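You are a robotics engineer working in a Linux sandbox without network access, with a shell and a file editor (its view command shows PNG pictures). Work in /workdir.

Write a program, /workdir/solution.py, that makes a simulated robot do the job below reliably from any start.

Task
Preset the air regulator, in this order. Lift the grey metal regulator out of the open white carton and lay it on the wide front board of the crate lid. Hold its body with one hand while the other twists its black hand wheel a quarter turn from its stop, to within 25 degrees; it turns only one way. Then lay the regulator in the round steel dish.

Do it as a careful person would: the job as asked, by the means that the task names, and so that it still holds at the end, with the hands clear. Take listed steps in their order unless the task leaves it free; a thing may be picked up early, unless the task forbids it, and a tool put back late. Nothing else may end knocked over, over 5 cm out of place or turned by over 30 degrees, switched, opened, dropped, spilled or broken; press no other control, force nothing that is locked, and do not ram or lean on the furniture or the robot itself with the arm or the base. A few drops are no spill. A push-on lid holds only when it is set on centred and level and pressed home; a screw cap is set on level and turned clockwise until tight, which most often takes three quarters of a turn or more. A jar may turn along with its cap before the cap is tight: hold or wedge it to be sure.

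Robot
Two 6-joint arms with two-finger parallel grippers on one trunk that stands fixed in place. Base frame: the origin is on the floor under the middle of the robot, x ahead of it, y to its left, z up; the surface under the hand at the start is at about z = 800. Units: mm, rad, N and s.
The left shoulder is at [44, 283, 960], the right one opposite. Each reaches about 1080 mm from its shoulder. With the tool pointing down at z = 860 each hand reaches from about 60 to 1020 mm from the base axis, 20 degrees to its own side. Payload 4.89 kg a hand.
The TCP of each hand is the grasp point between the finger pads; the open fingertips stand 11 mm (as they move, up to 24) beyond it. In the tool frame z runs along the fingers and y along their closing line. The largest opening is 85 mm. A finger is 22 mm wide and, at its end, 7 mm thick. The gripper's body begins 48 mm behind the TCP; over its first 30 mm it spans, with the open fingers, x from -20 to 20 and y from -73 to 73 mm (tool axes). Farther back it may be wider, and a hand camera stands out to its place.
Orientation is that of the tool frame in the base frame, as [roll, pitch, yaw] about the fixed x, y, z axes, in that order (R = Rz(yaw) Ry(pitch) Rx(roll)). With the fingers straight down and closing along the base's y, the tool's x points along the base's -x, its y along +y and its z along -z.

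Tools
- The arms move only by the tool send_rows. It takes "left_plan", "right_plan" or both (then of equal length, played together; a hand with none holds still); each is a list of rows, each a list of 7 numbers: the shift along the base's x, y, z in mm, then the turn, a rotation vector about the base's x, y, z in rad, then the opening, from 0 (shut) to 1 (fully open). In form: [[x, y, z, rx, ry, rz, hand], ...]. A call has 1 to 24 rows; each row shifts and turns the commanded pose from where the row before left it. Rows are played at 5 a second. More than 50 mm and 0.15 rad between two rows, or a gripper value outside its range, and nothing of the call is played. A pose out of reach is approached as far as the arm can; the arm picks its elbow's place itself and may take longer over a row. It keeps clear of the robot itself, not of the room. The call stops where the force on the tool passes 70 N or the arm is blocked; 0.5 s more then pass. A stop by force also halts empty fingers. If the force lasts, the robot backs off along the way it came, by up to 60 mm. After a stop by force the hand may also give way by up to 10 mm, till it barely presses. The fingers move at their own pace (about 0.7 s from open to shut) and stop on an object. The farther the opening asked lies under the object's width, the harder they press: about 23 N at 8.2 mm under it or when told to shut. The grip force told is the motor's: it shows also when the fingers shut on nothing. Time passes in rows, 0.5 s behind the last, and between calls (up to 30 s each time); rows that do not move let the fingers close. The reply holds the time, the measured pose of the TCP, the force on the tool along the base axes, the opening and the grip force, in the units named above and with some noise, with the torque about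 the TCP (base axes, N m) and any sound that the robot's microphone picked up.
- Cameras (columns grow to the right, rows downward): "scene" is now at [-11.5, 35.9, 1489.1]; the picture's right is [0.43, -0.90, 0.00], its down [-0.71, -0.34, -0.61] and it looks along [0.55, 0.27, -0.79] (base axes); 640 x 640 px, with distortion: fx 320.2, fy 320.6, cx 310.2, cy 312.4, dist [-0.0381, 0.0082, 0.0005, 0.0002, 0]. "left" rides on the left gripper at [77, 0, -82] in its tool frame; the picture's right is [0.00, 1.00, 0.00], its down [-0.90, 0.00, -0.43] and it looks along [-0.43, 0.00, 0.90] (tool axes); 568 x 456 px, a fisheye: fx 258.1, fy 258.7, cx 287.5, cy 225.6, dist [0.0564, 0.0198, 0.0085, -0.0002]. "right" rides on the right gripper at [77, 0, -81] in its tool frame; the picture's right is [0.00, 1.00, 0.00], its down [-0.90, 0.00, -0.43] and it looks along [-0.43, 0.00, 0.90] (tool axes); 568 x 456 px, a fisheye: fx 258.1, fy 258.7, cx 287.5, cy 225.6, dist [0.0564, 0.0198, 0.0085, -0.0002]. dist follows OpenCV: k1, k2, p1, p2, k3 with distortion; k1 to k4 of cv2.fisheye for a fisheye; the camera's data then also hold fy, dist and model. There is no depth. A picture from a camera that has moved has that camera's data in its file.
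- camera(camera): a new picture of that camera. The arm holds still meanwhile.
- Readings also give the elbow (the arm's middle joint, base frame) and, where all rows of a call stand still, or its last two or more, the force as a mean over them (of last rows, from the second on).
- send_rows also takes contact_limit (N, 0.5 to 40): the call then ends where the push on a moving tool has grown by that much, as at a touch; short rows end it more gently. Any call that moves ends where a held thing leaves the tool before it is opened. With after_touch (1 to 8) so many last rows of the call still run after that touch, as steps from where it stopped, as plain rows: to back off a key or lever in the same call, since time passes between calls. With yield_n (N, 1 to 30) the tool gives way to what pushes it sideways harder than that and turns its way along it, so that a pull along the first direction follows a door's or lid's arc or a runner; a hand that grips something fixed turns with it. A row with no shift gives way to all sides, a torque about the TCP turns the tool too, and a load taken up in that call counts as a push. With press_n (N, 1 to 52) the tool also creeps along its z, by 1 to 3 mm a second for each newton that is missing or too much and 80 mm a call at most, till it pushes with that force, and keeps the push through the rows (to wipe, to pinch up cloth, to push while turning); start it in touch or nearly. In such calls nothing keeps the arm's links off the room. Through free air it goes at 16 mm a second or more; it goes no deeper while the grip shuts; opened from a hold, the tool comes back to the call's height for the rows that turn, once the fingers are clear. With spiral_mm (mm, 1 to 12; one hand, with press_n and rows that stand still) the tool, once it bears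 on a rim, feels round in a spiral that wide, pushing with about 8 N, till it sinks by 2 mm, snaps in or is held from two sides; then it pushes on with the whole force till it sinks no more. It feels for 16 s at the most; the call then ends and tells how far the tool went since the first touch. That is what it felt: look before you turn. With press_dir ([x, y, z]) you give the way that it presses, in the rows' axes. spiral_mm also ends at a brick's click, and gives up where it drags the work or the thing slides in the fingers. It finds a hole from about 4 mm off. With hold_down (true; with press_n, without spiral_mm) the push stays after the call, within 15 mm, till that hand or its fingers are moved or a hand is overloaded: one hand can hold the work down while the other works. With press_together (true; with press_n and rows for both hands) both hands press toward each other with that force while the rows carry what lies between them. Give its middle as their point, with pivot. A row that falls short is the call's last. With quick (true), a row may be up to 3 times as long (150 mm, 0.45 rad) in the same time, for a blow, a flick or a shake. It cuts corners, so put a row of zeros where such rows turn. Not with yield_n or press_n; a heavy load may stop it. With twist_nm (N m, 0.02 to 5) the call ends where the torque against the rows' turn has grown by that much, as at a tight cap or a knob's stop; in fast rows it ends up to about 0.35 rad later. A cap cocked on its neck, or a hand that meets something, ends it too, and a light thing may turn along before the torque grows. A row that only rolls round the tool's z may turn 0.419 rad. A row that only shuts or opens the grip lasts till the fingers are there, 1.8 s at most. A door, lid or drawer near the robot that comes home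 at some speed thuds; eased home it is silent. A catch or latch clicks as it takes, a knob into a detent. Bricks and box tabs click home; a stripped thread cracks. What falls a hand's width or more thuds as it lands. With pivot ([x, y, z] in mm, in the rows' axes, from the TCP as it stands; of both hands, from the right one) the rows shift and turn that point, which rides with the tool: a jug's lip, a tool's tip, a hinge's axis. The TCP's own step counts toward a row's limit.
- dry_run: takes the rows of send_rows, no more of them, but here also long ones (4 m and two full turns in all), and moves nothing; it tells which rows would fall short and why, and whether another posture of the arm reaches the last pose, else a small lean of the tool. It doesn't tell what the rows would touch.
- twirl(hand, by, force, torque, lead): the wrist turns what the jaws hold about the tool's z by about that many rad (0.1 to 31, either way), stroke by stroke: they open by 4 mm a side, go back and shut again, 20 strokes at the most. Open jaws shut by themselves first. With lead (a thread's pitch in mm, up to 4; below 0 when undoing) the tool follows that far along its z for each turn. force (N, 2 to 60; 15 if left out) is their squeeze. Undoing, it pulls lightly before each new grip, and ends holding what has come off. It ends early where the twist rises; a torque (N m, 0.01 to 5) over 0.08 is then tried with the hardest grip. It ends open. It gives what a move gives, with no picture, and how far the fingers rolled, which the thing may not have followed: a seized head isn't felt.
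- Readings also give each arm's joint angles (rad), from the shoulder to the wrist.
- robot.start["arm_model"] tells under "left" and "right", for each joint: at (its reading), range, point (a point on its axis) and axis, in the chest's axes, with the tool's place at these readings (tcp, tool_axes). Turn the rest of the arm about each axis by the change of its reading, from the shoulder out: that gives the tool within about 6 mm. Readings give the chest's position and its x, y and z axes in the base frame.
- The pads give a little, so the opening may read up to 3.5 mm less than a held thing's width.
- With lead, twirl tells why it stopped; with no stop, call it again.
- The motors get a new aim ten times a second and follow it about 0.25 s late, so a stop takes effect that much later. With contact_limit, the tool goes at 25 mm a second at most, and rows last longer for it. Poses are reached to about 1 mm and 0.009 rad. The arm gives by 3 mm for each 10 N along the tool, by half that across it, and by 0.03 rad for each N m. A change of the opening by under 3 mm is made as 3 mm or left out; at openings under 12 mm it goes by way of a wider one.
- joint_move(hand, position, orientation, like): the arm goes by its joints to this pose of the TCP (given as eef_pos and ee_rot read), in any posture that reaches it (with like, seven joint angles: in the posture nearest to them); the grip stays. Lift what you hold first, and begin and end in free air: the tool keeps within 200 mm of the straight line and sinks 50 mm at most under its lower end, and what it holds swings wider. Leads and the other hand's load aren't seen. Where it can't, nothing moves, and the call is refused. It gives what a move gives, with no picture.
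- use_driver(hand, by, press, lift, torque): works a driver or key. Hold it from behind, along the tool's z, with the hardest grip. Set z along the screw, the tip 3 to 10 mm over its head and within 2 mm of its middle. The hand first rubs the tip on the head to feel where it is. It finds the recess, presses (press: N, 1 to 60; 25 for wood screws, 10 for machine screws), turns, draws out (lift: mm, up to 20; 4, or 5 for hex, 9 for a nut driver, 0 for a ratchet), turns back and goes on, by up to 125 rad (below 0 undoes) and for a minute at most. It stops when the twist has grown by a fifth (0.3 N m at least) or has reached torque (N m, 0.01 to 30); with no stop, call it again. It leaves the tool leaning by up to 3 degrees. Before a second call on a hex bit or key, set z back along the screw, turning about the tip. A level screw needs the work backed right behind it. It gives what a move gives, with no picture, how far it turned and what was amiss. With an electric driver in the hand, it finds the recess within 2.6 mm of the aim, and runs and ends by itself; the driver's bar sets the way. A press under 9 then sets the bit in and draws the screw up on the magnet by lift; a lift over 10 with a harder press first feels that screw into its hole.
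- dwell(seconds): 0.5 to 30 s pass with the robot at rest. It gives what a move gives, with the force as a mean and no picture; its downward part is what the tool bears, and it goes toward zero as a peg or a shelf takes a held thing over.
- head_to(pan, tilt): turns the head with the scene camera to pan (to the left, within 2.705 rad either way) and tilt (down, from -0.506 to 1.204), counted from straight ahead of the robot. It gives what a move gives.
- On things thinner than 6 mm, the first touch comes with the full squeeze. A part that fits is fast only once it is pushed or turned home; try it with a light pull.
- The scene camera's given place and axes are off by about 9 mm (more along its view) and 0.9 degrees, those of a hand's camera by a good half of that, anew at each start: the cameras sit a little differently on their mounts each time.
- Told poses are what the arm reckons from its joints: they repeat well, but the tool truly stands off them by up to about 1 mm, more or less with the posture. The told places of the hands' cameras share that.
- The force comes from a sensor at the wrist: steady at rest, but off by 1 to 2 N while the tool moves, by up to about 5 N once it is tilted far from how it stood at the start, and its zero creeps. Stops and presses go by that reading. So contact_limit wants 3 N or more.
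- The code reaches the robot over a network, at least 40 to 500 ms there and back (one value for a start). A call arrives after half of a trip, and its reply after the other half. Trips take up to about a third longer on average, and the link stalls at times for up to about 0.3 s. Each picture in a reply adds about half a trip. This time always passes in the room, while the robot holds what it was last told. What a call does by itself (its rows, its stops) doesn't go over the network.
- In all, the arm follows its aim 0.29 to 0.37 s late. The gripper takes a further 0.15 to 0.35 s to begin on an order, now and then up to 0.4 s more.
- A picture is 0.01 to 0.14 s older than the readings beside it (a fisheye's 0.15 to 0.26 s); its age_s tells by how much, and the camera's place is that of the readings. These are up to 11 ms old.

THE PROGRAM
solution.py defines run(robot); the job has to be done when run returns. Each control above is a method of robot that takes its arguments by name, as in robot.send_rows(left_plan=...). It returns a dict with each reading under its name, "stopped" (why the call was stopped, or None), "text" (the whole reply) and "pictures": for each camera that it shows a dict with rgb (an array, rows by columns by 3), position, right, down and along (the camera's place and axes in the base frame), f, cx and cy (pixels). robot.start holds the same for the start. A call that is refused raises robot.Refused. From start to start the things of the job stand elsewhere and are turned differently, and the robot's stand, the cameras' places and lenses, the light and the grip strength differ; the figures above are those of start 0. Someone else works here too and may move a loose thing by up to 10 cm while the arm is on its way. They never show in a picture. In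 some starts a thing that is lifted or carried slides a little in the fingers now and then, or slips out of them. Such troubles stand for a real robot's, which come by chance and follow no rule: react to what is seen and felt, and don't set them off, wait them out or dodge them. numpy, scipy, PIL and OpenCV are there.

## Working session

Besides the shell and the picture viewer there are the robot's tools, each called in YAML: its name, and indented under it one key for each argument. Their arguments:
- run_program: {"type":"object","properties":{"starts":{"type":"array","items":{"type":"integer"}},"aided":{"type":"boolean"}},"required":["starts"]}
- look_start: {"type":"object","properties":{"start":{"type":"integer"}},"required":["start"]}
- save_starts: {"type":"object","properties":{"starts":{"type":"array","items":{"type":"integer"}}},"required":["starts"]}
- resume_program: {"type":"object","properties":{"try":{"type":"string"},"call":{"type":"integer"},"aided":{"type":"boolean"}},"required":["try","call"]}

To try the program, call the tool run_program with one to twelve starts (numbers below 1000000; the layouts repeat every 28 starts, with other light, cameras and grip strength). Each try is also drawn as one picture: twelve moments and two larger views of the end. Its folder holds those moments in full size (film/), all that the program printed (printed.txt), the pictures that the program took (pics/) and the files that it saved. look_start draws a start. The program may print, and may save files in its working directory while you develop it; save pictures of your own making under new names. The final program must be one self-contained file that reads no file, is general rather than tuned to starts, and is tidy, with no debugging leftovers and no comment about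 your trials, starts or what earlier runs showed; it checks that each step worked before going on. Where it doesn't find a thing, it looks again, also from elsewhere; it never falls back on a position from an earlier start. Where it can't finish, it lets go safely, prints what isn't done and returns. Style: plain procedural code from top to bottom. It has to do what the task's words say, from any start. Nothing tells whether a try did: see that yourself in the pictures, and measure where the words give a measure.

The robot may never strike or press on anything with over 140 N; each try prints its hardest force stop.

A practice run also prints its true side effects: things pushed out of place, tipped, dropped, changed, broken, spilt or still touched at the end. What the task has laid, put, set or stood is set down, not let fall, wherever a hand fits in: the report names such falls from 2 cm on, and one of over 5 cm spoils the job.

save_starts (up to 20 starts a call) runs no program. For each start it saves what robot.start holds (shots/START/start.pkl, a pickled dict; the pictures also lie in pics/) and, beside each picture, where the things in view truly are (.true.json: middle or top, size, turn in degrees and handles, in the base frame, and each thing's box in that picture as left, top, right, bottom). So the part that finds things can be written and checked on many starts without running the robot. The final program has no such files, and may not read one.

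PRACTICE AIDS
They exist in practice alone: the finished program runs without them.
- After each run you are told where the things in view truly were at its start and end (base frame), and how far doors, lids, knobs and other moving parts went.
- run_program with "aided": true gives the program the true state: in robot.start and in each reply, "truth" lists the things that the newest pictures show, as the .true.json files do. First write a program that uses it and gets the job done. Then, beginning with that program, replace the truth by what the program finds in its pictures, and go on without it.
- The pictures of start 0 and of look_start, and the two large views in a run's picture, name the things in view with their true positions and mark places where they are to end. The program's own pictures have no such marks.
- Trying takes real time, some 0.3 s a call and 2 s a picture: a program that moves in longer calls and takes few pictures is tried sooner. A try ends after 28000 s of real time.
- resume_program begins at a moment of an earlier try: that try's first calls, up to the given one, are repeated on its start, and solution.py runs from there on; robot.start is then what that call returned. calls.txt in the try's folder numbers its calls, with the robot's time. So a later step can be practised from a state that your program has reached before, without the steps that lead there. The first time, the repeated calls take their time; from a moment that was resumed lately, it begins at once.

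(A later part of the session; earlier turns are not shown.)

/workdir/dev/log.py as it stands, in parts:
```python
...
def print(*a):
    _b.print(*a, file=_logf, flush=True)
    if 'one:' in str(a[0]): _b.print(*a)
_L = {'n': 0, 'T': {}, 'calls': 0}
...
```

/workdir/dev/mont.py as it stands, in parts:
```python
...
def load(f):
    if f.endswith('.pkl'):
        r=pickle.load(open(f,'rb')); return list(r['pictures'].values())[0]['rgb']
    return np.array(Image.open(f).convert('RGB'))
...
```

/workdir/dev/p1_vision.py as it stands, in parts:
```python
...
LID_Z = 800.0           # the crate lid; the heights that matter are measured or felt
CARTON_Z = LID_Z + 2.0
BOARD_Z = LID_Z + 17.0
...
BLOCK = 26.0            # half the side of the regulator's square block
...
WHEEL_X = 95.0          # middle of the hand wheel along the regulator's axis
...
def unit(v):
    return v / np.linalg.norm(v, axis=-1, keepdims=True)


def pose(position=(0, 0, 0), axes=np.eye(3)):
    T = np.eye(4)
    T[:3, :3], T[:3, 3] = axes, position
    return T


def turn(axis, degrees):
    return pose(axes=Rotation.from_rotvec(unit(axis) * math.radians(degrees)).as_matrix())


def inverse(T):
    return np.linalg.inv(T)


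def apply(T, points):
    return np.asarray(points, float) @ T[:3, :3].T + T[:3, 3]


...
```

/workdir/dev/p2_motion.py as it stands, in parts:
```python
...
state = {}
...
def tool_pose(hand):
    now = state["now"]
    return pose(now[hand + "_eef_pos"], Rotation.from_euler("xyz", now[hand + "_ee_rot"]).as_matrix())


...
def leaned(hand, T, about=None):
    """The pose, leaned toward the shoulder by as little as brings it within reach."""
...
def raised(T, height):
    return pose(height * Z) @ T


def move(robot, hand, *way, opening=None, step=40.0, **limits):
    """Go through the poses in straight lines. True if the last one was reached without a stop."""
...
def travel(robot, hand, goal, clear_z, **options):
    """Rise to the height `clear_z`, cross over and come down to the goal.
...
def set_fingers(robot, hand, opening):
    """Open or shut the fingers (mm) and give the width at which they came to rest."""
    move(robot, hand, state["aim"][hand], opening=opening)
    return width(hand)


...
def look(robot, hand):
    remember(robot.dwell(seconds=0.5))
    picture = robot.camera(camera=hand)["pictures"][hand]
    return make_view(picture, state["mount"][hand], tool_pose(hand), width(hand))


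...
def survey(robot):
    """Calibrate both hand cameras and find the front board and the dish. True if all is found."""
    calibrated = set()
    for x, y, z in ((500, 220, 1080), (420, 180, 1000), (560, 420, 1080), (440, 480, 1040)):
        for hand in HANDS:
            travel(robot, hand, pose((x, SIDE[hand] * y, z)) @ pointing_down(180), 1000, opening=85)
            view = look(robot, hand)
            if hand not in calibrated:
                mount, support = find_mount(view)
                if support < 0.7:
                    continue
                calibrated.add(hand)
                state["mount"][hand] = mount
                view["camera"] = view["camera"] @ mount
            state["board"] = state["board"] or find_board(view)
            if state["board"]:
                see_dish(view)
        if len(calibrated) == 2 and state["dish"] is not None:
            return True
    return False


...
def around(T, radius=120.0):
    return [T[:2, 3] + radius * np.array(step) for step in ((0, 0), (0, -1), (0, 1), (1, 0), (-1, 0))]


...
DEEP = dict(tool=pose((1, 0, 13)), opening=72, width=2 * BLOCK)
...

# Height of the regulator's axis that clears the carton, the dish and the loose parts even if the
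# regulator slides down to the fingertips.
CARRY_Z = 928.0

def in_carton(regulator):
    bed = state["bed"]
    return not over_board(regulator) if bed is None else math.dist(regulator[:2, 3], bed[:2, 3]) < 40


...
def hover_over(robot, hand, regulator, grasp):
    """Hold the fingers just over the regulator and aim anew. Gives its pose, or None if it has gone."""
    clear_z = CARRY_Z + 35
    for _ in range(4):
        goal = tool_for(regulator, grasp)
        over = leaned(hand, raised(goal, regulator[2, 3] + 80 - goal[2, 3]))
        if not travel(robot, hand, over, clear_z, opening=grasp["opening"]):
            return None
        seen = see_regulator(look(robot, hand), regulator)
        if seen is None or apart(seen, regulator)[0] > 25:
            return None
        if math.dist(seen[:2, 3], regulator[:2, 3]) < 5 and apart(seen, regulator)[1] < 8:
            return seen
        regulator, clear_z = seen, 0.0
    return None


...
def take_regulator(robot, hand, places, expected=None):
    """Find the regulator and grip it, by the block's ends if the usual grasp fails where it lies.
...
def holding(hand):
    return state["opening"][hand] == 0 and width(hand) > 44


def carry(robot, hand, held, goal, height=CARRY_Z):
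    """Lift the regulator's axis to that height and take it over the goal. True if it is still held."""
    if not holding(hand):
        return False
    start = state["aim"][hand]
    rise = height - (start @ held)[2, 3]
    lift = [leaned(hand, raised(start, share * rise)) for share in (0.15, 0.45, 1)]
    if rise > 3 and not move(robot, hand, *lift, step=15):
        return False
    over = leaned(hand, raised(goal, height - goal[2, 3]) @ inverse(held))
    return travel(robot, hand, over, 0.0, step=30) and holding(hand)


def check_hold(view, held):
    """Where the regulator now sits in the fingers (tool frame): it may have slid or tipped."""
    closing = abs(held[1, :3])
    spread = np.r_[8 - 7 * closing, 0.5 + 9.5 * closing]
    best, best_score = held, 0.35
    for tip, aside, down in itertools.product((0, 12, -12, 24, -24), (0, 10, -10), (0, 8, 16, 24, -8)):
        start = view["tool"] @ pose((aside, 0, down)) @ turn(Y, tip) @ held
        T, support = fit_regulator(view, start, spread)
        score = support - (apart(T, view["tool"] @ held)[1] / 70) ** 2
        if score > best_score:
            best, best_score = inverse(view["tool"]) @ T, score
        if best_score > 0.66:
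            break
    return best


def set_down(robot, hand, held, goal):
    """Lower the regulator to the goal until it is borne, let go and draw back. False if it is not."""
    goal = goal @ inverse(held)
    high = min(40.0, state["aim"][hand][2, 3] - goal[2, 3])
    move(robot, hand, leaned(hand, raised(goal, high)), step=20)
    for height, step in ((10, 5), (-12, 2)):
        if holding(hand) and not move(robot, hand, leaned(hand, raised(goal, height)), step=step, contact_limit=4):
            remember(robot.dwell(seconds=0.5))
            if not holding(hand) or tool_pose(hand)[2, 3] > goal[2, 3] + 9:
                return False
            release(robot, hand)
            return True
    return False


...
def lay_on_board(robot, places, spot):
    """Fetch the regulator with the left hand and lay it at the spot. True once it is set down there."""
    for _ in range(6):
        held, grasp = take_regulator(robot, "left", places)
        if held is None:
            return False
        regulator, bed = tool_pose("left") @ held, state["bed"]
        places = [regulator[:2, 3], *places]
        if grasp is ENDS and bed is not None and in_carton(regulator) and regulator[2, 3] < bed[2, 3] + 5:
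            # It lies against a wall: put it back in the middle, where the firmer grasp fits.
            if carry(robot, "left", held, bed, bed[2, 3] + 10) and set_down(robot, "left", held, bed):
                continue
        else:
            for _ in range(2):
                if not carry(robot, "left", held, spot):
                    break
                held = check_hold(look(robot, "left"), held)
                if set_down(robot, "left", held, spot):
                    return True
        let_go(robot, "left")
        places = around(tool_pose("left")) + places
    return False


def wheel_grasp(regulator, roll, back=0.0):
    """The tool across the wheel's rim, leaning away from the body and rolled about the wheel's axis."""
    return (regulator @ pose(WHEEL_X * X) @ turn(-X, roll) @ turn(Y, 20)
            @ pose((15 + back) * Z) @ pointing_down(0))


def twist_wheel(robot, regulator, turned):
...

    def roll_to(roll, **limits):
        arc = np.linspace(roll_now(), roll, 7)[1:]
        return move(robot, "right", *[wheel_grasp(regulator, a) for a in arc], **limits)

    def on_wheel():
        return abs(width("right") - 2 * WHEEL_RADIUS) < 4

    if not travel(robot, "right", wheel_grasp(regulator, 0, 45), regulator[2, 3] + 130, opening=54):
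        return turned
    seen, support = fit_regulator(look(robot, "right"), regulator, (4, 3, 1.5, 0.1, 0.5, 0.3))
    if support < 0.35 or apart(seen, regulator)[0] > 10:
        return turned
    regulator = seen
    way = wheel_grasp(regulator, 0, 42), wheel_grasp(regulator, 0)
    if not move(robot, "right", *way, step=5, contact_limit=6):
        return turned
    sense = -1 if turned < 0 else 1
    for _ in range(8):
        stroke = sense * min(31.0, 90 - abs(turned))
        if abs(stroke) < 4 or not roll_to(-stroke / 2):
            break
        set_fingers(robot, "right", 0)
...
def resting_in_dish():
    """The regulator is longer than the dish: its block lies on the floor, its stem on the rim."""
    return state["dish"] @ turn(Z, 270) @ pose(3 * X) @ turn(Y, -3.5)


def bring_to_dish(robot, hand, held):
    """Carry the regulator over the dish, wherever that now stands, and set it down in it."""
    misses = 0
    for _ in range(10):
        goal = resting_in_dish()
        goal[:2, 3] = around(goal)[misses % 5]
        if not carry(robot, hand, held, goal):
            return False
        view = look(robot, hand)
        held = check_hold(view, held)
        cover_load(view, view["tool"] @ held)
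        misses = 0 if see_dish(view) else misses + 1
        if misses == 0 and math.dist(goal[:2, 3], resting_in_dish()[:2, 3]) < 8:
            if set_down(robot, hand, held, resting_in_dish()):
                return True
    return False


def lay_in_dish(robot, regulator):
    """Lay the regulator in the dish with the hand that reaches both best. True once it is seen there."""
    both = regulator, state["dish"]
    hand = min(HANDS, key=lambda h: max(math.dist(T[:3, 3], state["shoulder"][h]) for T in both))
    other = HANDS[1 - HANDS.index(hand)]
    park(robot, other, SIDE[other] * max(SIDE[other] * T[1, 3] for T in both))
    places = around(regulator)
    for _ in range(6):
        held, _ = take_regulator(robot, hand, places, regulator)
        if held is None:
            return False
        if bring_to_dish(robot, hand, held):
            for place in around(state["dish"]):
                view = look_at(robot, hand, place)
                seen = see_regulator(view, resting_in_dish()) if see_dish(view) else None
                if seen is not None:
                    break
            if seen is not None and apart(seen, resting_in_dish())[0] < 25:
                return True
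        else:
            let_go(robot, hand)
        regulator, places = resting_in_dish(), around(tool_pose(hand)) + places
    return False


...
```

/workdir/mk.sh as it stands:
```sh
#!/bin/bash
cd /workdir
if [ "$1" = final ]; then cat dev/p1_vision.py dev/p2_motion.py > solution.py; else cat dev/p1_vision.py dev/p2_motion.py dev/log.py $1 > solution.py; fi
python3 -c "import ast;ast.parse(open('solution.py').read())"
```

```bash
cd /workdir; for s in 2 17 12; do echo == $s; cut -c1-200 runs/011_start$s/log.txt | grep -v 'set_fingers: right w 4[01]'; done
```

```text
== 2
#3 p01 find_board: 452 true [465.0, 20.0, 817.0]
#3 p01 fit_dish: 0.23 [ 510. -235.  859.] err [-7.6 27.   0. ]
#6 p02 fit_dish: 0.93 [ 519. -262.  859.] err [ 0.5 -0.1 -0. ]
#10 p03 see_regulator: 0.79/0.71 n7 [900. 191. 828.] h271 p-0 r-0 err [-0.4 -0.5 -0.  -0.   0.  -0.3] wheel -0
#13 p04 see_regulator: 0.84/0.83 n2 [901. 192. 828.] h271 p-0 r-0 err [-0.6  0.  -0.  -0.   0.  -0.3] wheel -0
#16 p04 set_fingers: left w 51.9 F [-0.6, -0.3, 1.9]
#16 p04 grip: NARROW
#20 p05 check_hold: 0.90 [453.  90. 922.] h270 p-3 r-0 err [-1.1  0.2  0.1 -0.3 -0.  -0.5] wheel 0 slid [-0.7  0.5 -4.9 -0.3  3.1 -0.2]
   #23 t=40.0 left STOP row 6 (left hand): the force on the tool changed by as much [451.9, 98.3, 879.2] F [-0.1, -2.1, -3.8] T [0.32, -0.07, 0.01] w 51.9 []
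#29 p06 see_regulator: 0.84/0.76 n2 [452.  89. 843.] h270 p-0 r-0 err [-0.3 -0.7 -0.  -0.   0.  -0.1] wheel 0
#32 p07 see_regulator: 0.71/0.71 n8 [506. 153. 843.] h243 p-0 r-0 err [ 0.1 -0.9 -0.  -0.   0.   0.3] wheel 0
#32 p07 hover_over: FAILED
#32 p07 grip: HOLDING FAILED
#35 p08 see_regulator: 0.69/0.68 n8 [506. 153. 843.] h243 p0 r0 err [ 0.4 -1.  -0.   0.  -0.   0.2] wheel 0
#38 p09 see_regulator: 0.72/0.59 n2 [506. 153. 838.] h243 p2 r5 err [ 0.6 -0.6 -5.1  4.7 -2.1  0.2] wheel 0
#41 p10 see_regulator: 0.67/0.60 n7 [506. 153. 843.] h243 p-0 r-0 err [ 0.7 -0.9 -0.  -0.   0.   0.2] wheel 0
#45 p11 see_regulator: 0.74/0.72 n2 [507. 152. 843.] h244 p-0 r-0 err [ 1.5  0.3 -0.  -0.   0.   0.6] wheel 0
#48 p11 set_fingers: left w 51.9 F [0.0, -1.0, -0.3]
#48 p11 grip: DEEP
#52 p12 check_hold: 0.68 [455.  90. 932.] h269 p-3 r-0 err [ 0.7 -0.1  3.6 -0.1  2.6 -0.7] wheel 0 slid [-0.8  1.   3.8  0.1  2.3 -0.8]
   #54 t=91.9 left STOP row 6 (left hand): the force on the tool changed by as much [452.7, 88.1, 865.6] F [-0.4, -1.0, -4.6] T [0.12, -0.06, 0.01] w 51.9 []
#55 p12 set_down: FAILED
#59 p13 check_hold: 0.66 [452.  90. 921.] h270 p-0 r-0 err [ 0.2  0.4  4.4 -0.3  2.4 -0.7] wheel 0 slid [-0.2 -0.  -6.2 -0.2 -0.1  0.2]
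   #62 t=108.5 left STOP row 5 (left hand): the force on the tool changed by as much [451.7, 88.2, 863.9] F [-0.1, -0.9, -4.3] T [0.13, -0.02, 0.03] w 51.9 []
#69 p14 see_regulator: 0.85/0.79 n2 [452.  90. 843.] h271 p-0 r-0 err [-0.6 -1.4 -0.  -0.   0.  -0. ] wheel 0
#72 p15 see_regulator: 0.80/0.80 n2 [452.  90. 843.] h271 p-0 r0 err [-1.1 -1.  -0.   0.   0.   0.1] wheel 0
#75 p15 set_fingers: left w 51.9 F [-0.8, -0.7, -0.7]
#75 p15 grip: HOLDING
#78 p16 fit_regulator: 0.84 [453.  89. 843.] h270 p0 r-0 err [-0.   0.9  0.3 -0.1 -0.5 -0.1] wheel 0
#93 p16 twist_wheel: turned 89.8
#101 p17 see_regulator: 0.77/0.73 n2 [453.  89. 843.] h271 p0 r-0 err [-0.4  0.8 -0.  -0.  -0.   0.2] wheel 88
#105 p18 see_regulator: 0.73/0.62 n2 [452.  89. 843.] h271 p-0 r-0 err [-0.3  0.3 -0.  -0.   0.   0.1] wheel 88
#108 p18 set_fingers: right w 51.9 F [0.9, 1.3, 0.4]
#108 p18 grip: DEEP
#112 p19 check_hold: 0.67 [ 519. -264.  928.] h270 p3 r-0 err [-0.3 -0.4  0.6 -0.5  1.1 -0.2] wheel 88 slid [-0.9 -0.2  0.8 -0.4  1.  -0.1]
#112 p19 fit_dish: 0.95 [ 518. -262.  859.] err [ 0.2 -0.3  0. ]
   #115 t=210.7 right STOP row 6 (right hand): the force on the tool changed by as muc [518.2, -266.4, 872.5] F [0.1, 0.7, -4.2] T [-0.12, 0.03, -0.01] w 51.9 []
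#122 p20 fit_dish: 0.98 [ 519. -263.  859.] err [ 0.7 -0.6  0. ]
#122 p20 see_regulator: 0.82/0.00 n2 [ 518. -265.  859.] h270 p4 r-1 err [-0.9  0.5 -0.1 -0.6 -0.8 -0. ] wheel 88
Done: the regulator is preset and lies in the dish.
== 17
#3 p01 find_board: 501 true [515.0, 20.0, 817.0]
#3 p01 fit_dish: 0.09 [642. -58. 859.] err [147.5 333.6   0. ]
#6 p02 fit_dish: 0.90 [ 494. -393.  859.] err [-0.1 -1.3 -0. ]
#10 p03 see_regulator: 0.78/0.78 n7 [950. 192. 828.] h272 p-0 r0 err [-1.3 -0.9 -0.   0.   0.   0.1] wheel -0
#13 p04 see_regulator: 0.77/0.77 n2 [951. 192. 828.] h272 p-0 r-0 err [-1.1 -0.2 -0.  -0.   0.  -0.1] wheel -0
#16 p04 set_fingers: left w 51.9 F [-0.6, -0.2, -0.1]
#16 p04 grip: NARROW
#20 p05 check_hold: 0.92 [500.  90. 929.] h271 p-1 r-1 err [-0.9 -0.3  0.  -0.8  0.2 -0. ] wheel 0 slid [ 0.2 -1.   0.3 -0.6  0.4  0.4]
   #23 t=38.8 left STOP row 7 (left hand): the force on the tool changed by as much [501.8, 97.9, 875.5] F [0.1, -0.4, -2.4] T [0.1, -0.02, 0.0] w 51.9 []
#29 p06 see_regulator: 0.81/0.75 n2 [502.  89. 843.] h270 p-0 r-0 err [-0.1 -0.1 -0.  -0.   0.   0. ] wheel 0
#32 p07 see_regulator: 0.80/0.66 n8 [435. 145. 843.] h309 p-0 r-0 err [-0.5 -0.  -0.  -0.   0.  -0.1] wheel 0
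#32 p07 hover_over: FAILED
#32 p07 grip: HOLDING FAILED
#35 p08 see_regulator: 0.80/0.80 n8 [436. 145. 843.] h309 p0 r-0 err [ 0.2  0.6 -0.  -0.  -0.  -0.3] wheel 0
#38 p09 see_regulator: 0.79/0.73 n2 [435. 145. 843.] h309 p-0 r-0 err [-0.3  0.3 -0.  -0.   0.  -0.1] wheel 0
#41 p10 see_regulator: 0.79/0.74 n7 [435. 145. 843.] h309 p-0 r-0 err [-0.3  0.2 -0.  -0.   0.  -0.1] wheel 0
#44 p11 see_regulator: 0.72/0.72 n2 [435. 145. 843.] h309 p0 r0 err [-0.4 -0.1 -0.   0.  -0.   0.1] wheel 0
#47 p11 set_fingers: left w 51.9 F [-0.7, 0.3, 3.0]
#47 p11 grip: DEEP
   #48 t=73.1 left STOP row 7 (left hand): the held thing left the tool; the comman [434.6, 144.5, 941.7] F [-0.7, -0.1, -1.2] T [0.02, -0.08, 0.01] w 33.1 []
#48 p11 carry: FAILED
#51 p11 let_go: done
#54 p12 see_regulator: 0.82/0.77 n7 [424. 145. 843.] h306 p-0 r-0 err [-0.7 -0.7 -0.  -0.   0.   0.4] wheel 0
#57 p13 see_regulator: 0.78/0.78 n2 [424. 145. 843.] h307 p-0 r0 err [-0.5 -0.9  0.   0.   0.   0.8] wheel 0
#60 p13 set_fingers: left w 51.9 F [0.2, 0.0, -0.2]
#60 p13 grip: DEEP
#64 p14 check_hold: 0.72 [501.  90. 928.] h270 p-1 r-0 err [-0.8 -1.   0.6 -0.1  1.1  0.6] wheel -0 slid [ 0.1 -0.8  0.1  0.   1.  -0.3]
   #67 t=103.5 left STOP row 7 (left hand): the force on the tool changed by as much [503.1, 89.7, 856.0] F [-0.3, -0.6, -3.5] T [0.05, -0.04, 0.01] w 51.9 []
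#73 p15 see_regulator: 0.80/0.66 n2 [502.  90. 843.] h270 p-0 r-0 err [-0.1 -0.7 -0.  -0.   0.   0.5] wheel -0
#76 p16 see_regulator: 0.71/0.71 n2 [502.  90. 843.] h270 p-0 r0 err [-0.3 -1.2 -0.   0.   0.   0.5] wheel -0
#79 p16 set_fingers: left w 51.9 F [-0.5, 0.1, -0.4]
#79 p16 grip: HOLDING
#82 p17 fit_regulator: 0.76 [500.  90. 844.] h270 p0 r0 err [-0.2 -1.6  0.6  0.1 -0.4  1. ] wheel 0
#97 p17 twist_wheel: turned 89.7
#105 p18 see_regulator: 0.72/0.69 n2 [502.  90. 843.] h269 p0 r-0 err [-0.3  0.7 -0.  -0.  -0.  -0.6] wheel 89
#109 p19 see_regulator: 0.71/0.68 n2 [501.  91. 843.] h269 p0 r-0 err [-0.6  0.2 -0.  -0.  -0.  -0.5] wheel 89
#112 p19 set_fingers: right w 51.9 F [0.5, -0.4, 0.0]
#112 p19 grip: DEEP
#116 p20 check_hold: 0.67 [ 495. -399.  928.] h270 p2 r-0 err [ 0.1 -0.3  1.  -0.1  1.1 -0.2] wheel 89 slid [ 1.1 -0.1  0.6 -0.4  1.1  0. ]
#116 p20 fit_dish: 0.99 [ 494. -392.  859.] err [ 0.1 -0.3  0. ]
   #119 t=195.2 right STOP row 6 (right hand): the force on the tool changed by as muc [495.7, -397.6, 873.2] F [0.5, -0.1, -4.3] T [0.03, 0.06, 0.01] w 51.9 []
#126 p21 fit_dish: 0.98 [ 494. -392.  859.] err [0.5 0.3 0. ]
#126 p21 see_regulator: 0.77/0.00 n2 [ 495. -396.  858.] h270 p5 r-3 err [-2.1 -0.6 -0.7 -2.5 -1.7  0.3] wheel 89
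Done: the regulator is preset and lies in the dish.
== 12
#3 p01 find_mount: 0.75 [-0.4  0.7  2.1 -0.6 -0.2  0.3]
#3 p01 find_board: 406 true [415.0, -30.0, 817.0]
#3 p01 fit_dish: 0.14 [558.  38. 859.] err [202.9 489.9   0. ]
#6 p02 fit_dish: 0.79 [ 352. -450.  859.] err [-3.   1.5 -0. ]
#10 p03 see_regulator: 0.79/0.79 n7 [854. 139. 828.] h271 p-0 r-0 err [ 1.8  3.1 -0.  -0.   0.  -0.5] wheel -0
#13 p04 see_regulator: 0.79/0.63 n2 [852. 141. 830.] h271 p1 r-1 err [ 0.4  1.4  1.9 -1.3 -0.5 -0.7] wheel -0
#16 p04 set_fingers: left w 52.1 F [0.0, 0.2, 3.4]
#16 p04 grip: NARROW
#20 p05 check_hold: 0.91 [406.  91. 929.] h270 p-1 r1 err [ 0.2  1.3  3.5  1.   0.2 -0.7] wheel -0 slid [-0.3  0.8  1.6  1.1  0.9 -0.3]
   #23 t=41.6 left STOP row 3 (left hand): the force on the tool changed by as much [405.3, 98.6, 880.7] F [0.3, -0.2, -2.5] T [0.01, -0.01, 0.0] w 52.1 []
#29 p06 see_regulator: 0.80/0.79 n2 [407.  91. 843.] h270 p0 r-0 err [ 1.6  2.8 -0.  -0.  -0.  -0.3] wheel 0
#32 p07 see_regulator: 0.73/0.38 n2 [406.  92. 843.] h270 p1 r-2 err [ 0.9  1.6 -0.  -1.8 -1.4 -0.3] wheel 0
#35 p07 set_fingers: left w 52.9 F [-1.0, 0.1, -0.3]
#35 p07 grip: HOLDING
#38 p08 fit_regulator: 0.85 [405.  92. 844.] h271 p1 r-2 err [ 1.3 -0.2  1.  -1.8 -0.7 -0.1] wheel -0
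#53 p08 twist_wheel: turned 89.9
#61 p09 see_regulator: 0.84/0.72 n2 [405.  93. 843.] h271 p0 r-0 err [-0.1 -0.1 -0.  -0.  -0.   0.2] wheel 86
#65 p10 see_regulator: 0.76/0.69 n2 [405.  93. 843.] h271 p0 r-0 err [-0.4 -0.2 -0.  -0.  -0.   0. ] wheel 86
#68 p10 set_fingers: right w 52.1 F [-0.4, 0.4, 0.7]
#68 p10 grip: DEEP
   #70 t=131.8 right STOP row 7 (right hand): the held thing left the tool; the comma [389.5, -85.8, 939.7] F [-0.1, 0.3, -0.1] T [-0.03, -0.01, 0.02] w 0.0 []
#70 p10 carry: FAILED
#70 p10 bring_to_dish: FAILED
#73 p10 let_go: done
#77 p11 see_regulator: 0.77/0.65 n8 [502. -21. 843.] h256 p-0 r-0 err [-0.3  0.2 -2.   0.  -4.2 -0.9] wheel 90
#80 p12 see_regulator: 0.83/0.83 n2 [503. -20. 843.] h257 p0 r-0 err [-1.4  0.2 -2.1 -0.  -4.2  0. ] wheel 90
#84 p13 see_regulator: 0.68/0.00 n2 [501. -23. 842.] h257 p-4 r-5 err [ 2.8 -0.1 -3.1 -5.  -0.5  0.2] wheel 90
#87 p13 set_fingers: right w 52.4 F [-0.8, 0.2, 3.8]
#87 p13 grip: DEEP
#91 p14 check_hold: 0.70 [ 351. -453.  931.] h270 p2 r0 err [ 0.1  0.4  0.6  0.5  0.8 -0.3] wheel 90 slid [-1.8 -0.   3.5  0.5  1.3 -0.3]
#91 p14 fit_dish: 0.88 [ 355. -452.  859.] err [ 0.2 -0.1 -0. ]
   #94 t=182.9 right STOP row 5 (right hand): the force on the tool changed by as muc [354.8, -461.9, 873.4] F [-0.2, 0.3, -3.2] T [-0.08, -0.05, 0.03] w 52.1 []
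#101 p15 fit_dish: 0.99 [ 355. -453.  859.] err [ 0.2 -0.7  0. ]
#101 p15 see_regulator: 0.82/0.00 n2 [ 354. -458.  859.] h270 p3 r3 err [-1.  -0.6 -1.9  2.6 -1.   0.4] wheel 90
Done: the regulator is preset and lies in the dish.
```

View /workdir/runs/011_start12/film.png

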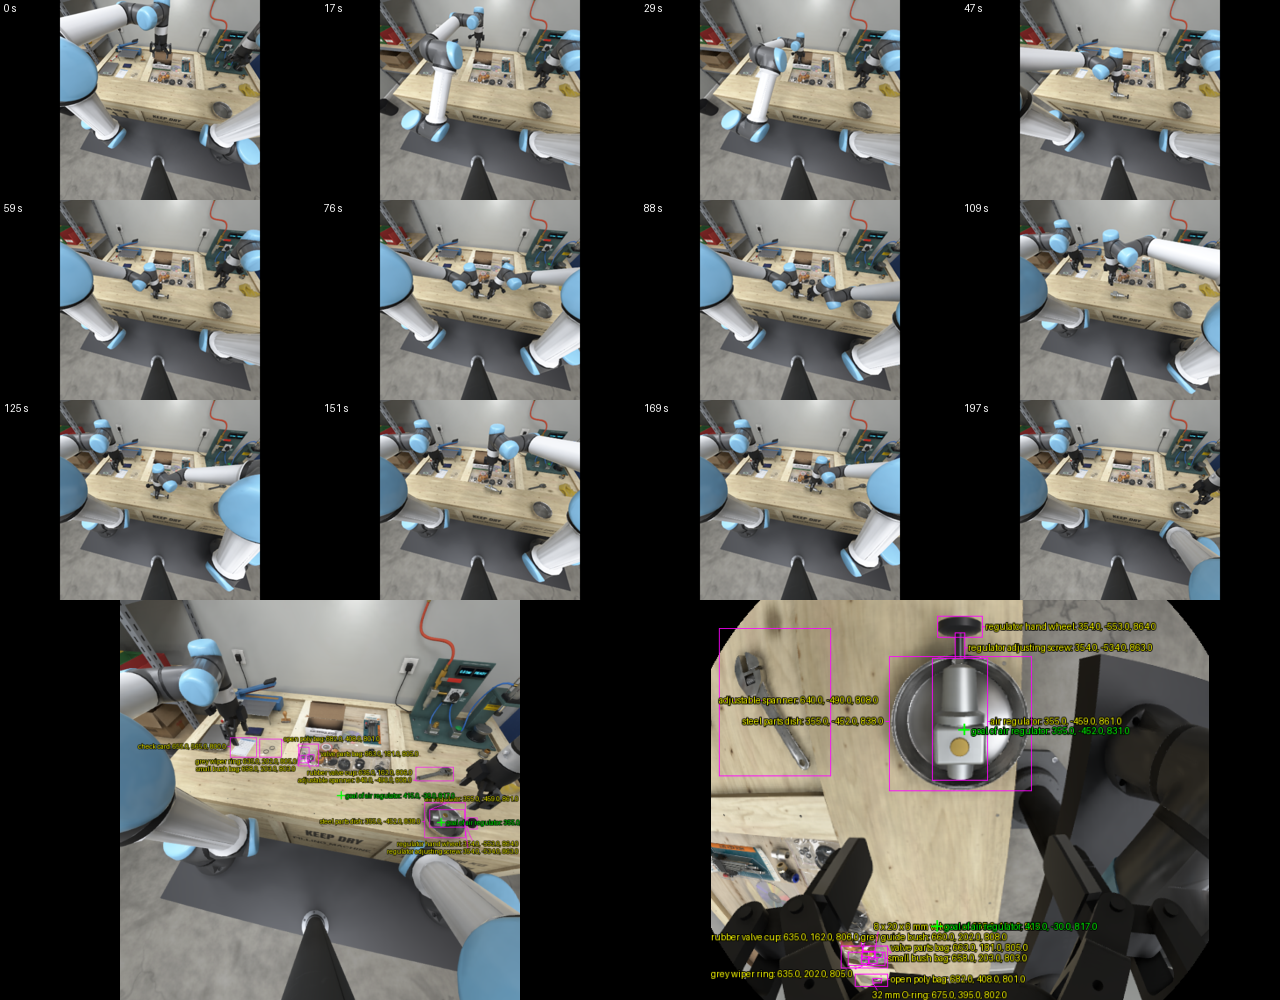

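```bash
cd /workdir; ls runs/011_start12/film; sed -n 66,80p runs/011_start12/calls.txt | cut -c1-250; for s in 8 1 5 6 16; do echo == $s; grep -E 'FAILED|NOT|left the tool|check_hold' runs/011_start$s/log.txt | cut -c1-200; done; grep -A4 'left the tool' runs/011_start8/log.txt | cut -c1-200
```

```text
00_0s.png
01_17s.png
02_29s.png
03_47s.png
04_59s.png
05_76s.png
06_88s.png
07_109s.png
08_125s.png
09_151s.png
10_169s.png
11_197s.png
66 121.5 s send_rows
67 125.1 s send_rows
68 127.4 s send_rows
69 129.7 s send_rows
70 131.8 s send_rows
71 133.5 s dwell
72 135.4 s send_rows
73 137.1 s send_rows
74 142.8 s send_rows
75 144.5 s send_rows
76 145.8 s dwell
77 146.1 s camera
78 150.1 s send_rows
79 151.4 s dwell
80 151.7 s camera
== 8
#20 p05 check_hold: 0.97 [452.  92. 919.] h270 p-5 r-0 err [-0.4 -0.4  1.5 -0.2  0.5 -0.2] wheel 0 slid [-1.5 -0.9 -8.9  0.1  5.2 -0.1]
   #69 t=114.6 right STOP row 7 (right hand): the held thing left the tool; the comma [453.9, 88.4, 931.8] F [0.2, -0.2, -0.1] T [0.03, 0.03, 0.0] w 23.2 []
#69 p10 carry: FAILED
#69 p10 bring_to_dish: FAILED
#80 p12 hover_over: FAILED
#80 p12 grip: DEEP FAILED
#97 p16 check_hold: 0.71 [ 393. -449.  925.] h270 p3 r0 err [ 0.3 -0.4  0.7  0.1  0.3 -0.3] wheel 88 slid [ 0.6 -0.3 -2.8 -0.2  0.5 -0.1]
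== 1
#20 p05 check_hold: 0.89 [453.  90. 927.] h270 p-1 r-0 err [-1.3 -0.5  0.4 -0.2  0.5  0.3] wheel 0 slid [ 0.8 -0.3 -0.4 -0.1  0.6  0.1]
#72 p11 check_hold: 0.71 [ 487. -218.  919.] h270 p4 r-1 err [ 0.2  0.4 -0.8 -0.7 -0.9 -0.2] wheel 88 slid [ 0.6  0.3 -7.3 -0.9 -0.2 -0.2]
== 5
#20 p05 check_hold: 0.92 [404. 224. 926.] h270 p-1 r0 err [-0.1 -1.   0.3  0.1  0.6  0.1] wheel 0 slid [ 1.1 -0.6 -0.3 -0.   0.7  0.4]
#71 p11 check_hold: 0.76 [378. -79. 928.] h270 p2 r0 err [-0.2 -1.3 -0.1  0.3  1.1  0.4] wheel 88 slid [ 1.3 -0.8  0.2  0.1  1.3  0.4]
== 6
   #18 t=32.6 left STOP row 16 (left hand): the held thing left the tool; the comma [454.7, 98.1, 961.9] F [0.5, 0.0, 0.4] T [0.02, 0.09, 0.01] w 2.3 []
#18 p04 carry: FAILED
#34 p07 check_hold: 0.76 [454.  90. 929.] h270 p-1 r-0 err [ 0.5 -0.6  0.9 -0.2  0.9 -0.4] wheel 0 slid [-0.1 -0.9  1.1 -0.4  1.1  0.2]
#86 p13 check_hold: 0.78 [ 501. -306.  928.] h270 p3 r-0 err [-0.3 -0.5  0.3 -0.2  0.8  0. ] wheel 89 slid [ 0.1 -0.   0.9 -0.1  0.9  0.3]
== 16
#20 p05 check_hold: 0.94 [450. 203. 928.] h270 p-0 r-0 err [-0.7 -0.1  0.9 -0.2  0.3 -0.2] wheel 0 slid [ 0.  -0.7  0.7 -0.3  0.5  0.1]
#71 p11 check_hold: 0.69 [ 471. -101.  929.] h270 p2 r-0 err [-0.4  0.2  0.7 -0.2  1.4 -0.1] wheel 88 slid [-0.  -0.4  1.1 -0.2  1.6 -0. ]
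   #69 t=114.6 right STOP row 7 (right hand): the held thing left the tool; the comma [453.9, 88.4, 931.8] F [0.2, -0.2, -0.1] T [0.03, 0.03, 0.0] w 23.2 []
#69 p10 carry: FAILED
#69 p10 bring_to_dish: FAILED
#72 p10 let_go: done
#76 p11 see_regulator: 0.75/0.73 n8 [456.  93. 843.] h269 p0 r-0 err [-2.  -1.  -0.  -0.  -0.   0.1] wheel 88
```

```bash
cd /workdir; python3 - <<'E'
p='dev/p2_motion.py'; s=open(p).read()
old=s[s.index("# Height of the regulator's axis that clears"):s.index("def in_carton")]
s=s.replace(old,'''CLUTTER_Z = LID_Z + 73  # the carton's edge and the highest loose parts
HANG = 78.0             # room to leave under the TCP, should the regulator slide down to the fingertips


''')
s=s.replace("clear_z = CARRY_Z + 35","clear_z = CLUTTER_Z + HANG + 10")
old=s[s.index("def carry("):s.index("def check_hold")]
s=s.replace(old,'''def carry(robot, hand, held, goal, top):
    """Take the regulator over the goal, just clear of things as high as `top`. True if it is still held."""
    if not holding(hand):
        return False
    start, over = state["aim"][hand], goal @ inverse(held)
    rise = top + HANG - start[2, 3]
    lift = [leaned(hand, raised(start, share * rise)) for share in (0.15, 0.45, 1)]
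    if rise > 3 and not move(robot, hand, *lift, step=15):
        return False
    over[2, 3] = top + HANG
    return travel(robot, hand, leaned(hand, over), 0.0, step=30) and holding(hand)


''')
s=s.replace('carry(robot, "left", held, bed, bed[2, 3] + 10)','carry(robot, "left", held, bed, CARTON_Z)')
s=s.replace('''            for _ in range(2):
                if not carry(robot, "left", held, spot):
                    break
''','''            for top in (BOARD_Z if grasp is DEEP else CLUTTER_Z, BOARD_Z, BOARD_Z):
                if not carry(robot, "left", held, spot, top):
                    break
''')
s=s.replace("tool_pose(hand)[2, 3] > goal[2, 3] + 9","tool_pose(hand)[2, 3] > goal[2, 3] + 11")
s=s.replace("for height, step in ((10, 5), (-12, 2)):","for height, step in ((12, 5), (-12, 2)):")
old=s[s.index("def bring_to_dish"):s.index("        view = look(robot, hand)\n        held = check_hold(view, held)")]
s=s.replace(old,'''def bring_to_dish(robot, hand, held, grasp):
    """Carry the regulator over the dish, wherever that now stands, and set it down in it."""
    goal = resting_in_dish()
    away = (tool_pose(hand)[:3, 3] - goal[:3, 3]) * [1, 1, 0]
    if grasp is DEEP and np.linalg.norm(away) > 220:
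        if not carry(robot, hand, held, pose(200 * unit(away)) @ goal, BOARD_Z):
            return False
    misses = 0
    for _ in range(10):
        goal = resting_in_dish()
        goal[:2, 3] = around(goal)[misses % 5]
        if not carry(robot, hand, held, goal, goal[2, 3] if grasp is DEEP else CLUTTER_Z):
            return False
''')
s=s.replace("held, _ = take_regulator(robot, hand, places, regulator)","held, grasp = take_regulator(robot, hand, places, regulator)")
s=s.replace("if bring_to_dish(robot, hand, held):","if bring_to_dish(robot, hand, held, grasp):")
s=s.replace("@ pose((15 + back) * Z)","@ pose((11 + back) * Z)")
s=s.replace('''    regulator = seen
    way = wheel_grasp(regulator, 0, 42)''','''    sag = BOARD_Z + BLOCK - apply(seen, WHEEL_X * X)[2]     # lying on a port, it tips onto its wheel
    regulator = raised(seen, max(0.0, sag))
    way = wheel_grasp(regulator, 0, 46)''')
s=s.replace("wheel_grasp(regulator, 0, 45)","wheel_grasp(regulator, 0, 49)")
open(p,'w').write(s)
E
./mk.sh
```

```text
(no output)
```

resume_program:
  try: "011_start12"
  call: 73
  aided: true

```text
start 12: the program ran to its end; ended at 329 s after 102 calls; force stops 0; side effects: none; picture: runs/012_start12/film.png
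truly, at the start (base frame, mm): air regulator middle [851.0, 141.0, 828.0], turned -88.0 degrees; front lid board top [415.0, -30.0, 817.0], turned -90.0 degrees; regulator hand wheel middle [854.0, 46.0, 828.0], turned to -0.0 degrees (shut 0.0, open 2160.0); parts dish top [355.0, -452.0, 831.0], turned -57.0 degrees; adjustable spanner middle [640.0, -490.0, 808.0], turned -65.0 degrees; chevron seal set middle [622.0, 108.0, 814.0], turned -90.0 degrees; chevron seal set middle [648.0, 69.0, 821.0], turned 122.0 degrees; dark red port plug middle [622.0, 108.0, 806.0], turned -90.0 degrees; thermal switch middle [605.0, 77.0, 804.0], turned -88.0 degrees; 8 x 20 x 6 mm valve seat middle [605.0, 162.0, 804.0], turned -90.0 degrees; chevron seal set middle [668.0, 108.0, 814.0], turned -90.0 degrees; pressure switch middle [820.0, -500.0, 830.0], turned -90.0 degrees; oval rubber gasket cap middle [623.0, 37.0, 805.0], turned -56.0 degrees; rubber valve cup middle [635.0, 162.0, 806.0], turned -90.0 degrees; chevron seal set middle [678.0, 32.0, 822.0], turned 135.0 degrees; big parts bag middle [682.0, 73.0, 811.0]
truly, at the end (base frame, mm): air regulator middle [355.0, -458.0, 861.0], turned -90.0 degrees; front lid board top [415.0, -30.0, 817.0], turned -90.0 degrees; regulator hand wheel middle [355.0, -552.0, 864.0], turned to 177.2 degrees (shut 0.0, open 2160.0); parts dish top [355.0, -452.0, 831.0], turned -57.0 degrees; regulator adjusting screw middle [355.0, -533.0, 863.0], slid to 0.6 (shut 0.0, open 8.0); steel parts dish middle [355.0, -452.0, 838.0], turned -57.0 degrees; 32 mm O-ring middle [640.0, 420.0, 802.0], turned -90.0 degrees; 32 mm O-ring middle [675.0, 395.0, 802.0], turned -90.0 degrees; open poly bag middle [682.0, 408.0, 801.0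]; check card middle [655.0, 565.0, 800.0], turned -94.0 degrees; grey wiper ring middle [635.0, 202.0, 805.0], turned -90.0 degrees; grey guide bush middle [660.0, 202.0, 808.0], turned -55.0 degrees; small bush bag middle [658.0, 203.0, 803.0]; 8 x 20 x 6 mm valve seat middle [605.0, 162.0, 804.0], turned -90.0 degrees; rubber valve cup middle [635.0, 162.0, 806.0], turned -90.0 degrees; valve parts bag middle [663.0, 181.0, 805.0]
truly, parts that move: regulator hand wheel turns from 0 (shut) to 2160 (open) degrees: -0 at the start, -0 to 177.5 on the way, 177.2 at the end; carton lid turns from 0 (shut) to 150 (open) degrees: 150 at the start, 150 to 150 on the way, 150 at the end; regulator adjusting screw slides from 0 (shut) to 8 (open) mm: -0 at the start, -0 to 0.6 on the way, 0.6 at the end
Done: the regulator is preset and lies in the dish.
```

```bash
cd /workdir; cut -c1-200 runs/012_start12/log.txt
```

```text
#3 p01 find_mount: 0.74 [-1.1  0.6  2.5 -0.6 -0.   0.1]
#3 p01 find_board: 406 true [415.0, -30.0, 817.0]
#3 p01 fit_dish: 0.22 [543. -21. 859.] err [188.1 431.    0. ]
#6 p02 fit_dish: 0.89 [ 356. -450.  859.] err [1.4 1.6 0. ]
#10 p03 see_regulator: 0.02/0.00 n6 None
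#13 p04 see_regulator: 0.00/0.00 n6 None
#16 p05 see_regulator: 0.31/0.00 n6 None
#19 p06 see_regulator: 0.00/0.00 n6 None
#22 p07 see_regulator: 0.87/0.73 n7 [505. -21. 843.] h258 p-0 r-0 err [-0.8  2.9 -2.1 -0.  -4.2  1. ] wheel 90
#25 p08 see_regulator: 0.79/0.71 n2 [506. -21. 843.] h256 p-0 r-0 err [-0.7  3.6 -2.1  0.  -4.2 -0.3] wheel 90
#28 p09 see_regulator: 0.66/0.41 n2 [502. -26. 843.] h257 p-4 r-6 err [ 5.5  1.1 -1.5 -5.9 -0.1  0.2] wheel 90
#31 p10 see_regulator: 0.71/0.52 n2 [502. -24. 843.] h257 p-3 r-6 err [ 3.3  1.1 -1.6 -5.8 -1.1  0.1] wheel 90
#34 p10 set_fingers: left w 52.1 F [-0.9, -0.2, 1.3]
#34 p10 grip: DEEP
#38 p11 check_hold: 0.73 [407.  92. 886.] h269 p-2 r0 err [ 0.6  0.6  2.1  0.5  0.7 -0.2] wheel 90 slid [-2.4  0.4  4.6  0.5  1.8 -0.6]
   #41 t=210.4 left STOP row 5 (left hand): the force on the tool changed by as much [406.2, 86.0, 857.6] F [-0.5, 0.5, -2.5] T [-0.13, -0.01, 0.0] w 52.1 []
#47 p12 see_regulator: 0.82/0.78 n2 [409.  86. 843.] h270 p-0 r-0 err [ 0.3  3.2 -2.   0.  -4.1 -0.3] wheel 90
#50 p13 see_regulator: 0.72/0.00 n2 [408.  85. 845.] h270 p-3 r-4 err [ 1.4  1.8  0.6 -3.7 -1.  -0.1] wheel 90
#53 p13 set_fingers: left w 52.1 F [-1.5, 0.4, 2.6]
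#53 p13 grip: HOLDING
#56 p14 fit_regulator: 0.84 [407.  85. 846.] h270 p-3 r-4 err [ 0.2  0.1  1.1 -3.8 -0.7 -0.1] wheel 91
#59 p14 set_fingers: right w 40.5 F [-0.7, 0.5, 1.0]
#63 p14 set_fingers: right w 40.5 F [-1.0, 0.1, 0.9]
#67 p14 set_fingers: right w 40.8 F [-0.3, 0.9, 0.6]
#71 p14 twist_wheel: turned 89.9
#79 p15 see_regulator: 0.90/0.89 n2 [406.  87. 843.] h270 p-0 r-0 err [-1.5 -0.1 -2.1  0.  -4.2 -0.2] wheel 177
#83 p16 see_regulator: 0.77/0.25 n2 [406.  85. 843.] h270 p-3 r-4 err [-0.2 -0.2 -1.9 -3.7 -1.  -0. ] wheel 177
#86 p16 set_fingers: right w 52.1 F [-0.6, 0.0, 3.7]
#86 p16 grip: DEEP
#92 p17 check_hold: 0.69 [ 355. -453.  926.] h270 p3 r1 err [-0.7  0.3  1.2  0.6  0.2 -0.4] wheel 177 slid [-0.9  0.   2.9  0.7  0.8  0.1]
#92 p17 fit_dish: 0.88 [ 355. -452.  859.] err [ 0.3 -0.1  0. ]
   #95 t=315.2 right STOP row 5 (right hand): the force on the tool changed by as muc [354.4, -458.7, 871.2] F [-0.4, 0.3, -3.1] T [-0.03, -0.05, 0.04] w 52.1 []
#102 p18 fit_dish: 0.95 [ 355. -452.  859.] err [-0.4 -0.3  0. ]
#102 p18 see_regulator: 0.87/0.00 n2 [ 354. -457.  859.] h270 p3 r-3 err [-1.6 -1.2 -2.1 -2.8 -1.3  0.3] wheel 177
Done: the regulator is preset and lies in the dish.
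```

```bash
cd /workdir; cat > dev/inject.py <<'E'


# ================= dev fault injection (not part of the final program)
# keyed by the true dish y of the start; (kind, params)
_SC = SCEN
_done = set()
def _scenario():
    y = state['dish0']
    return _SC[min(_SC, key=lambda k: abs(k - y))]
_carry0 = carry
def carry(robot, hand, held, goal, top):
    state.setdefault('dish0', state['dish'][1, 3])
    for i, (kind, p) in enumerate(_scenario()):
        if i in _done or not holding(hand): continue
        to_dish = 'bring_to_dish' in _L['stack']
        here = state['aim'][hand]
        if kind == 'carton' and not to_dish and in_carton(here @ held):
            dx, dy, h, yaw, roll = p
            c = pose((here @ held)[:3, 3])
            move(robot, hand, leaned(hand, raised(here, h)), step=10)
            move(robot, hand, leaned(hand, pose((dx, dy, h)) @ c @ turn(Z, yaw) @ turn(Y, roll) @ inverse(c) @ here), step=4, contact_limit=6)
        elif kind == 'path' and not to_dish:
            g = goal.copy(); g[0, 3] = state['board'] + p[0]; g[1, 3] = np.interp(g[0, 3], [goal[0, 3], here[0, 3]], [goal[1, 3], (here @ held)[1, 3]])
            if not _carry0(robot, hand, held, g, top): return False
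        elif kind == 'dish' and to_dish and top > BOARD_Z:
            if not _carry0(robot, hand, held, pose((*p, 0)) @ goal, top): return False
        elif kind == 'moved' and to_dish:
            _done.add(i); print('INJECT', kind, p)
            state['dish'] = pose((*p, 0)) @ state['dish']
            return _carry0(robot, hand, held, pose((*p, 0)) @ goal, top)
        else: continue
        _done.add(i); print('INJECT', kind, p)
        set_fingers(robot, hand, 58)
        return False
    return _carry0(robot, hand, held, goal, top)
E
python3 - <<'E'
import glob,json
for d in sorted(glob.glob('/workdir/shots/*'),key=lambda s:int(s.split('/')[-1])):
    o={}
    for f in glob.glob(d+'/**/*.true.json',recursive=True):
        J=json.load(open(f)); J=J if isinstance(J,list) else J.get('things',J)
        for t in J:
            if t['name'] in('parts dish','front lid board'): o[t['name']]=t['top'][:2]
    print(d.split('/')[-1],o)
E
```

```text
0 {'front lid board': [415.0, -30.0], 'parts dish': [459.0, -208.0]}
1 {'front lid board': [465.0, 20.0], 'parts dish': [486.0, -214.0]}
2 {'front lid board': [465.0, 20.0], 'parts dish': [518.0, -262.0]}
3 {'front lid board': [515.0, 20.0], 'parts dish': [509.0, -262.0]}
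4 {'front lid board': [415.0, 70.0], 'parts dish': [481.0, -194.0]}
5 {'front lid board': [415.0, 20.0], 'parts dish': [377.0, -73.0]}
6 {'front lid board': [465.0, 70.0], 'parts dish': [501.0, -301.0]}
7 {'front lid board': [515.0, 20.0], 'parts dish': [561.0, -21.0]}
8 {'front lid board': [465.0, -30.0], 'parts dish': [391.0, -449.0]}
9 {'front lid board': [465.0, 20.0], 'parts dish': [393.0, -285.0]}
10 {'front lid board': [415.0, 70.0], 'parts dish': [419.0, -369.0]}
11 {'front lid board': [515.0, -30.0], 'parts dish': [488.0, -396.0]}
12 {'front lid board': [415.0, -30.0], 'parts dish': [355.0, -452.0]}
13 {'front lid board': [415.0, -30.0], 'parts dish': [440.0, -298.0]}
14 {'front lid board': [465.0, 70.0], 'parts dish': [412.0, -163.0]}
15 {'front lid board': [415.0, 20.0], 'parts dish': [426.0, -136.0]}
16 {'front lid board': [465.0, 20.0], 'parts dish': [472.0, -97.0]}
17 {'front lid board': [515.0, 20.0], 'parts dish': [494.0, -392.0]}
18 {'front lid board': [465.0, 20.0], 'parts dish': [436.0, -338.0]}
19 {'front lid board': [465.0, 70.0], 'parts dish': [490.0, -197.0]}
```

```bash
cd /workdir; python3 - <<'E'
s=open('dev/inject.py').read()
s=s.replace("return _SC[min(_SC, key=lambda k: abs(k - y))]","return _SC[min(_SC, key=lambda k: math.dist(k, y))]").replace("state['dish'][1, 3])","state['dish'][:2, 3].copy())")
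open('dev/inject.py','w').write(s)
E
cat > /tmp/scen.py <<'E'

SCEN = {(393,-285): [('carton', (-10, 0, 30, 0, 0))],
        (509,-262): [('carton', (14, 8, 45, 4, 0))],
        (419,-369): [('carton', (-14, -10, 75, -6, 0))],
        (412,-163): [('dish', (0, 0))],
        (426,-136): [('dish', (0, 70))],
        (436,-338): [('moved', (40, 85))],
        (490,-197): [('path', (140,))],
        (488,-396): [('path', (260,))]}
E
./mk.sh "/tmp/scen.py dev/inject.py"
```

```text
(no output)
```

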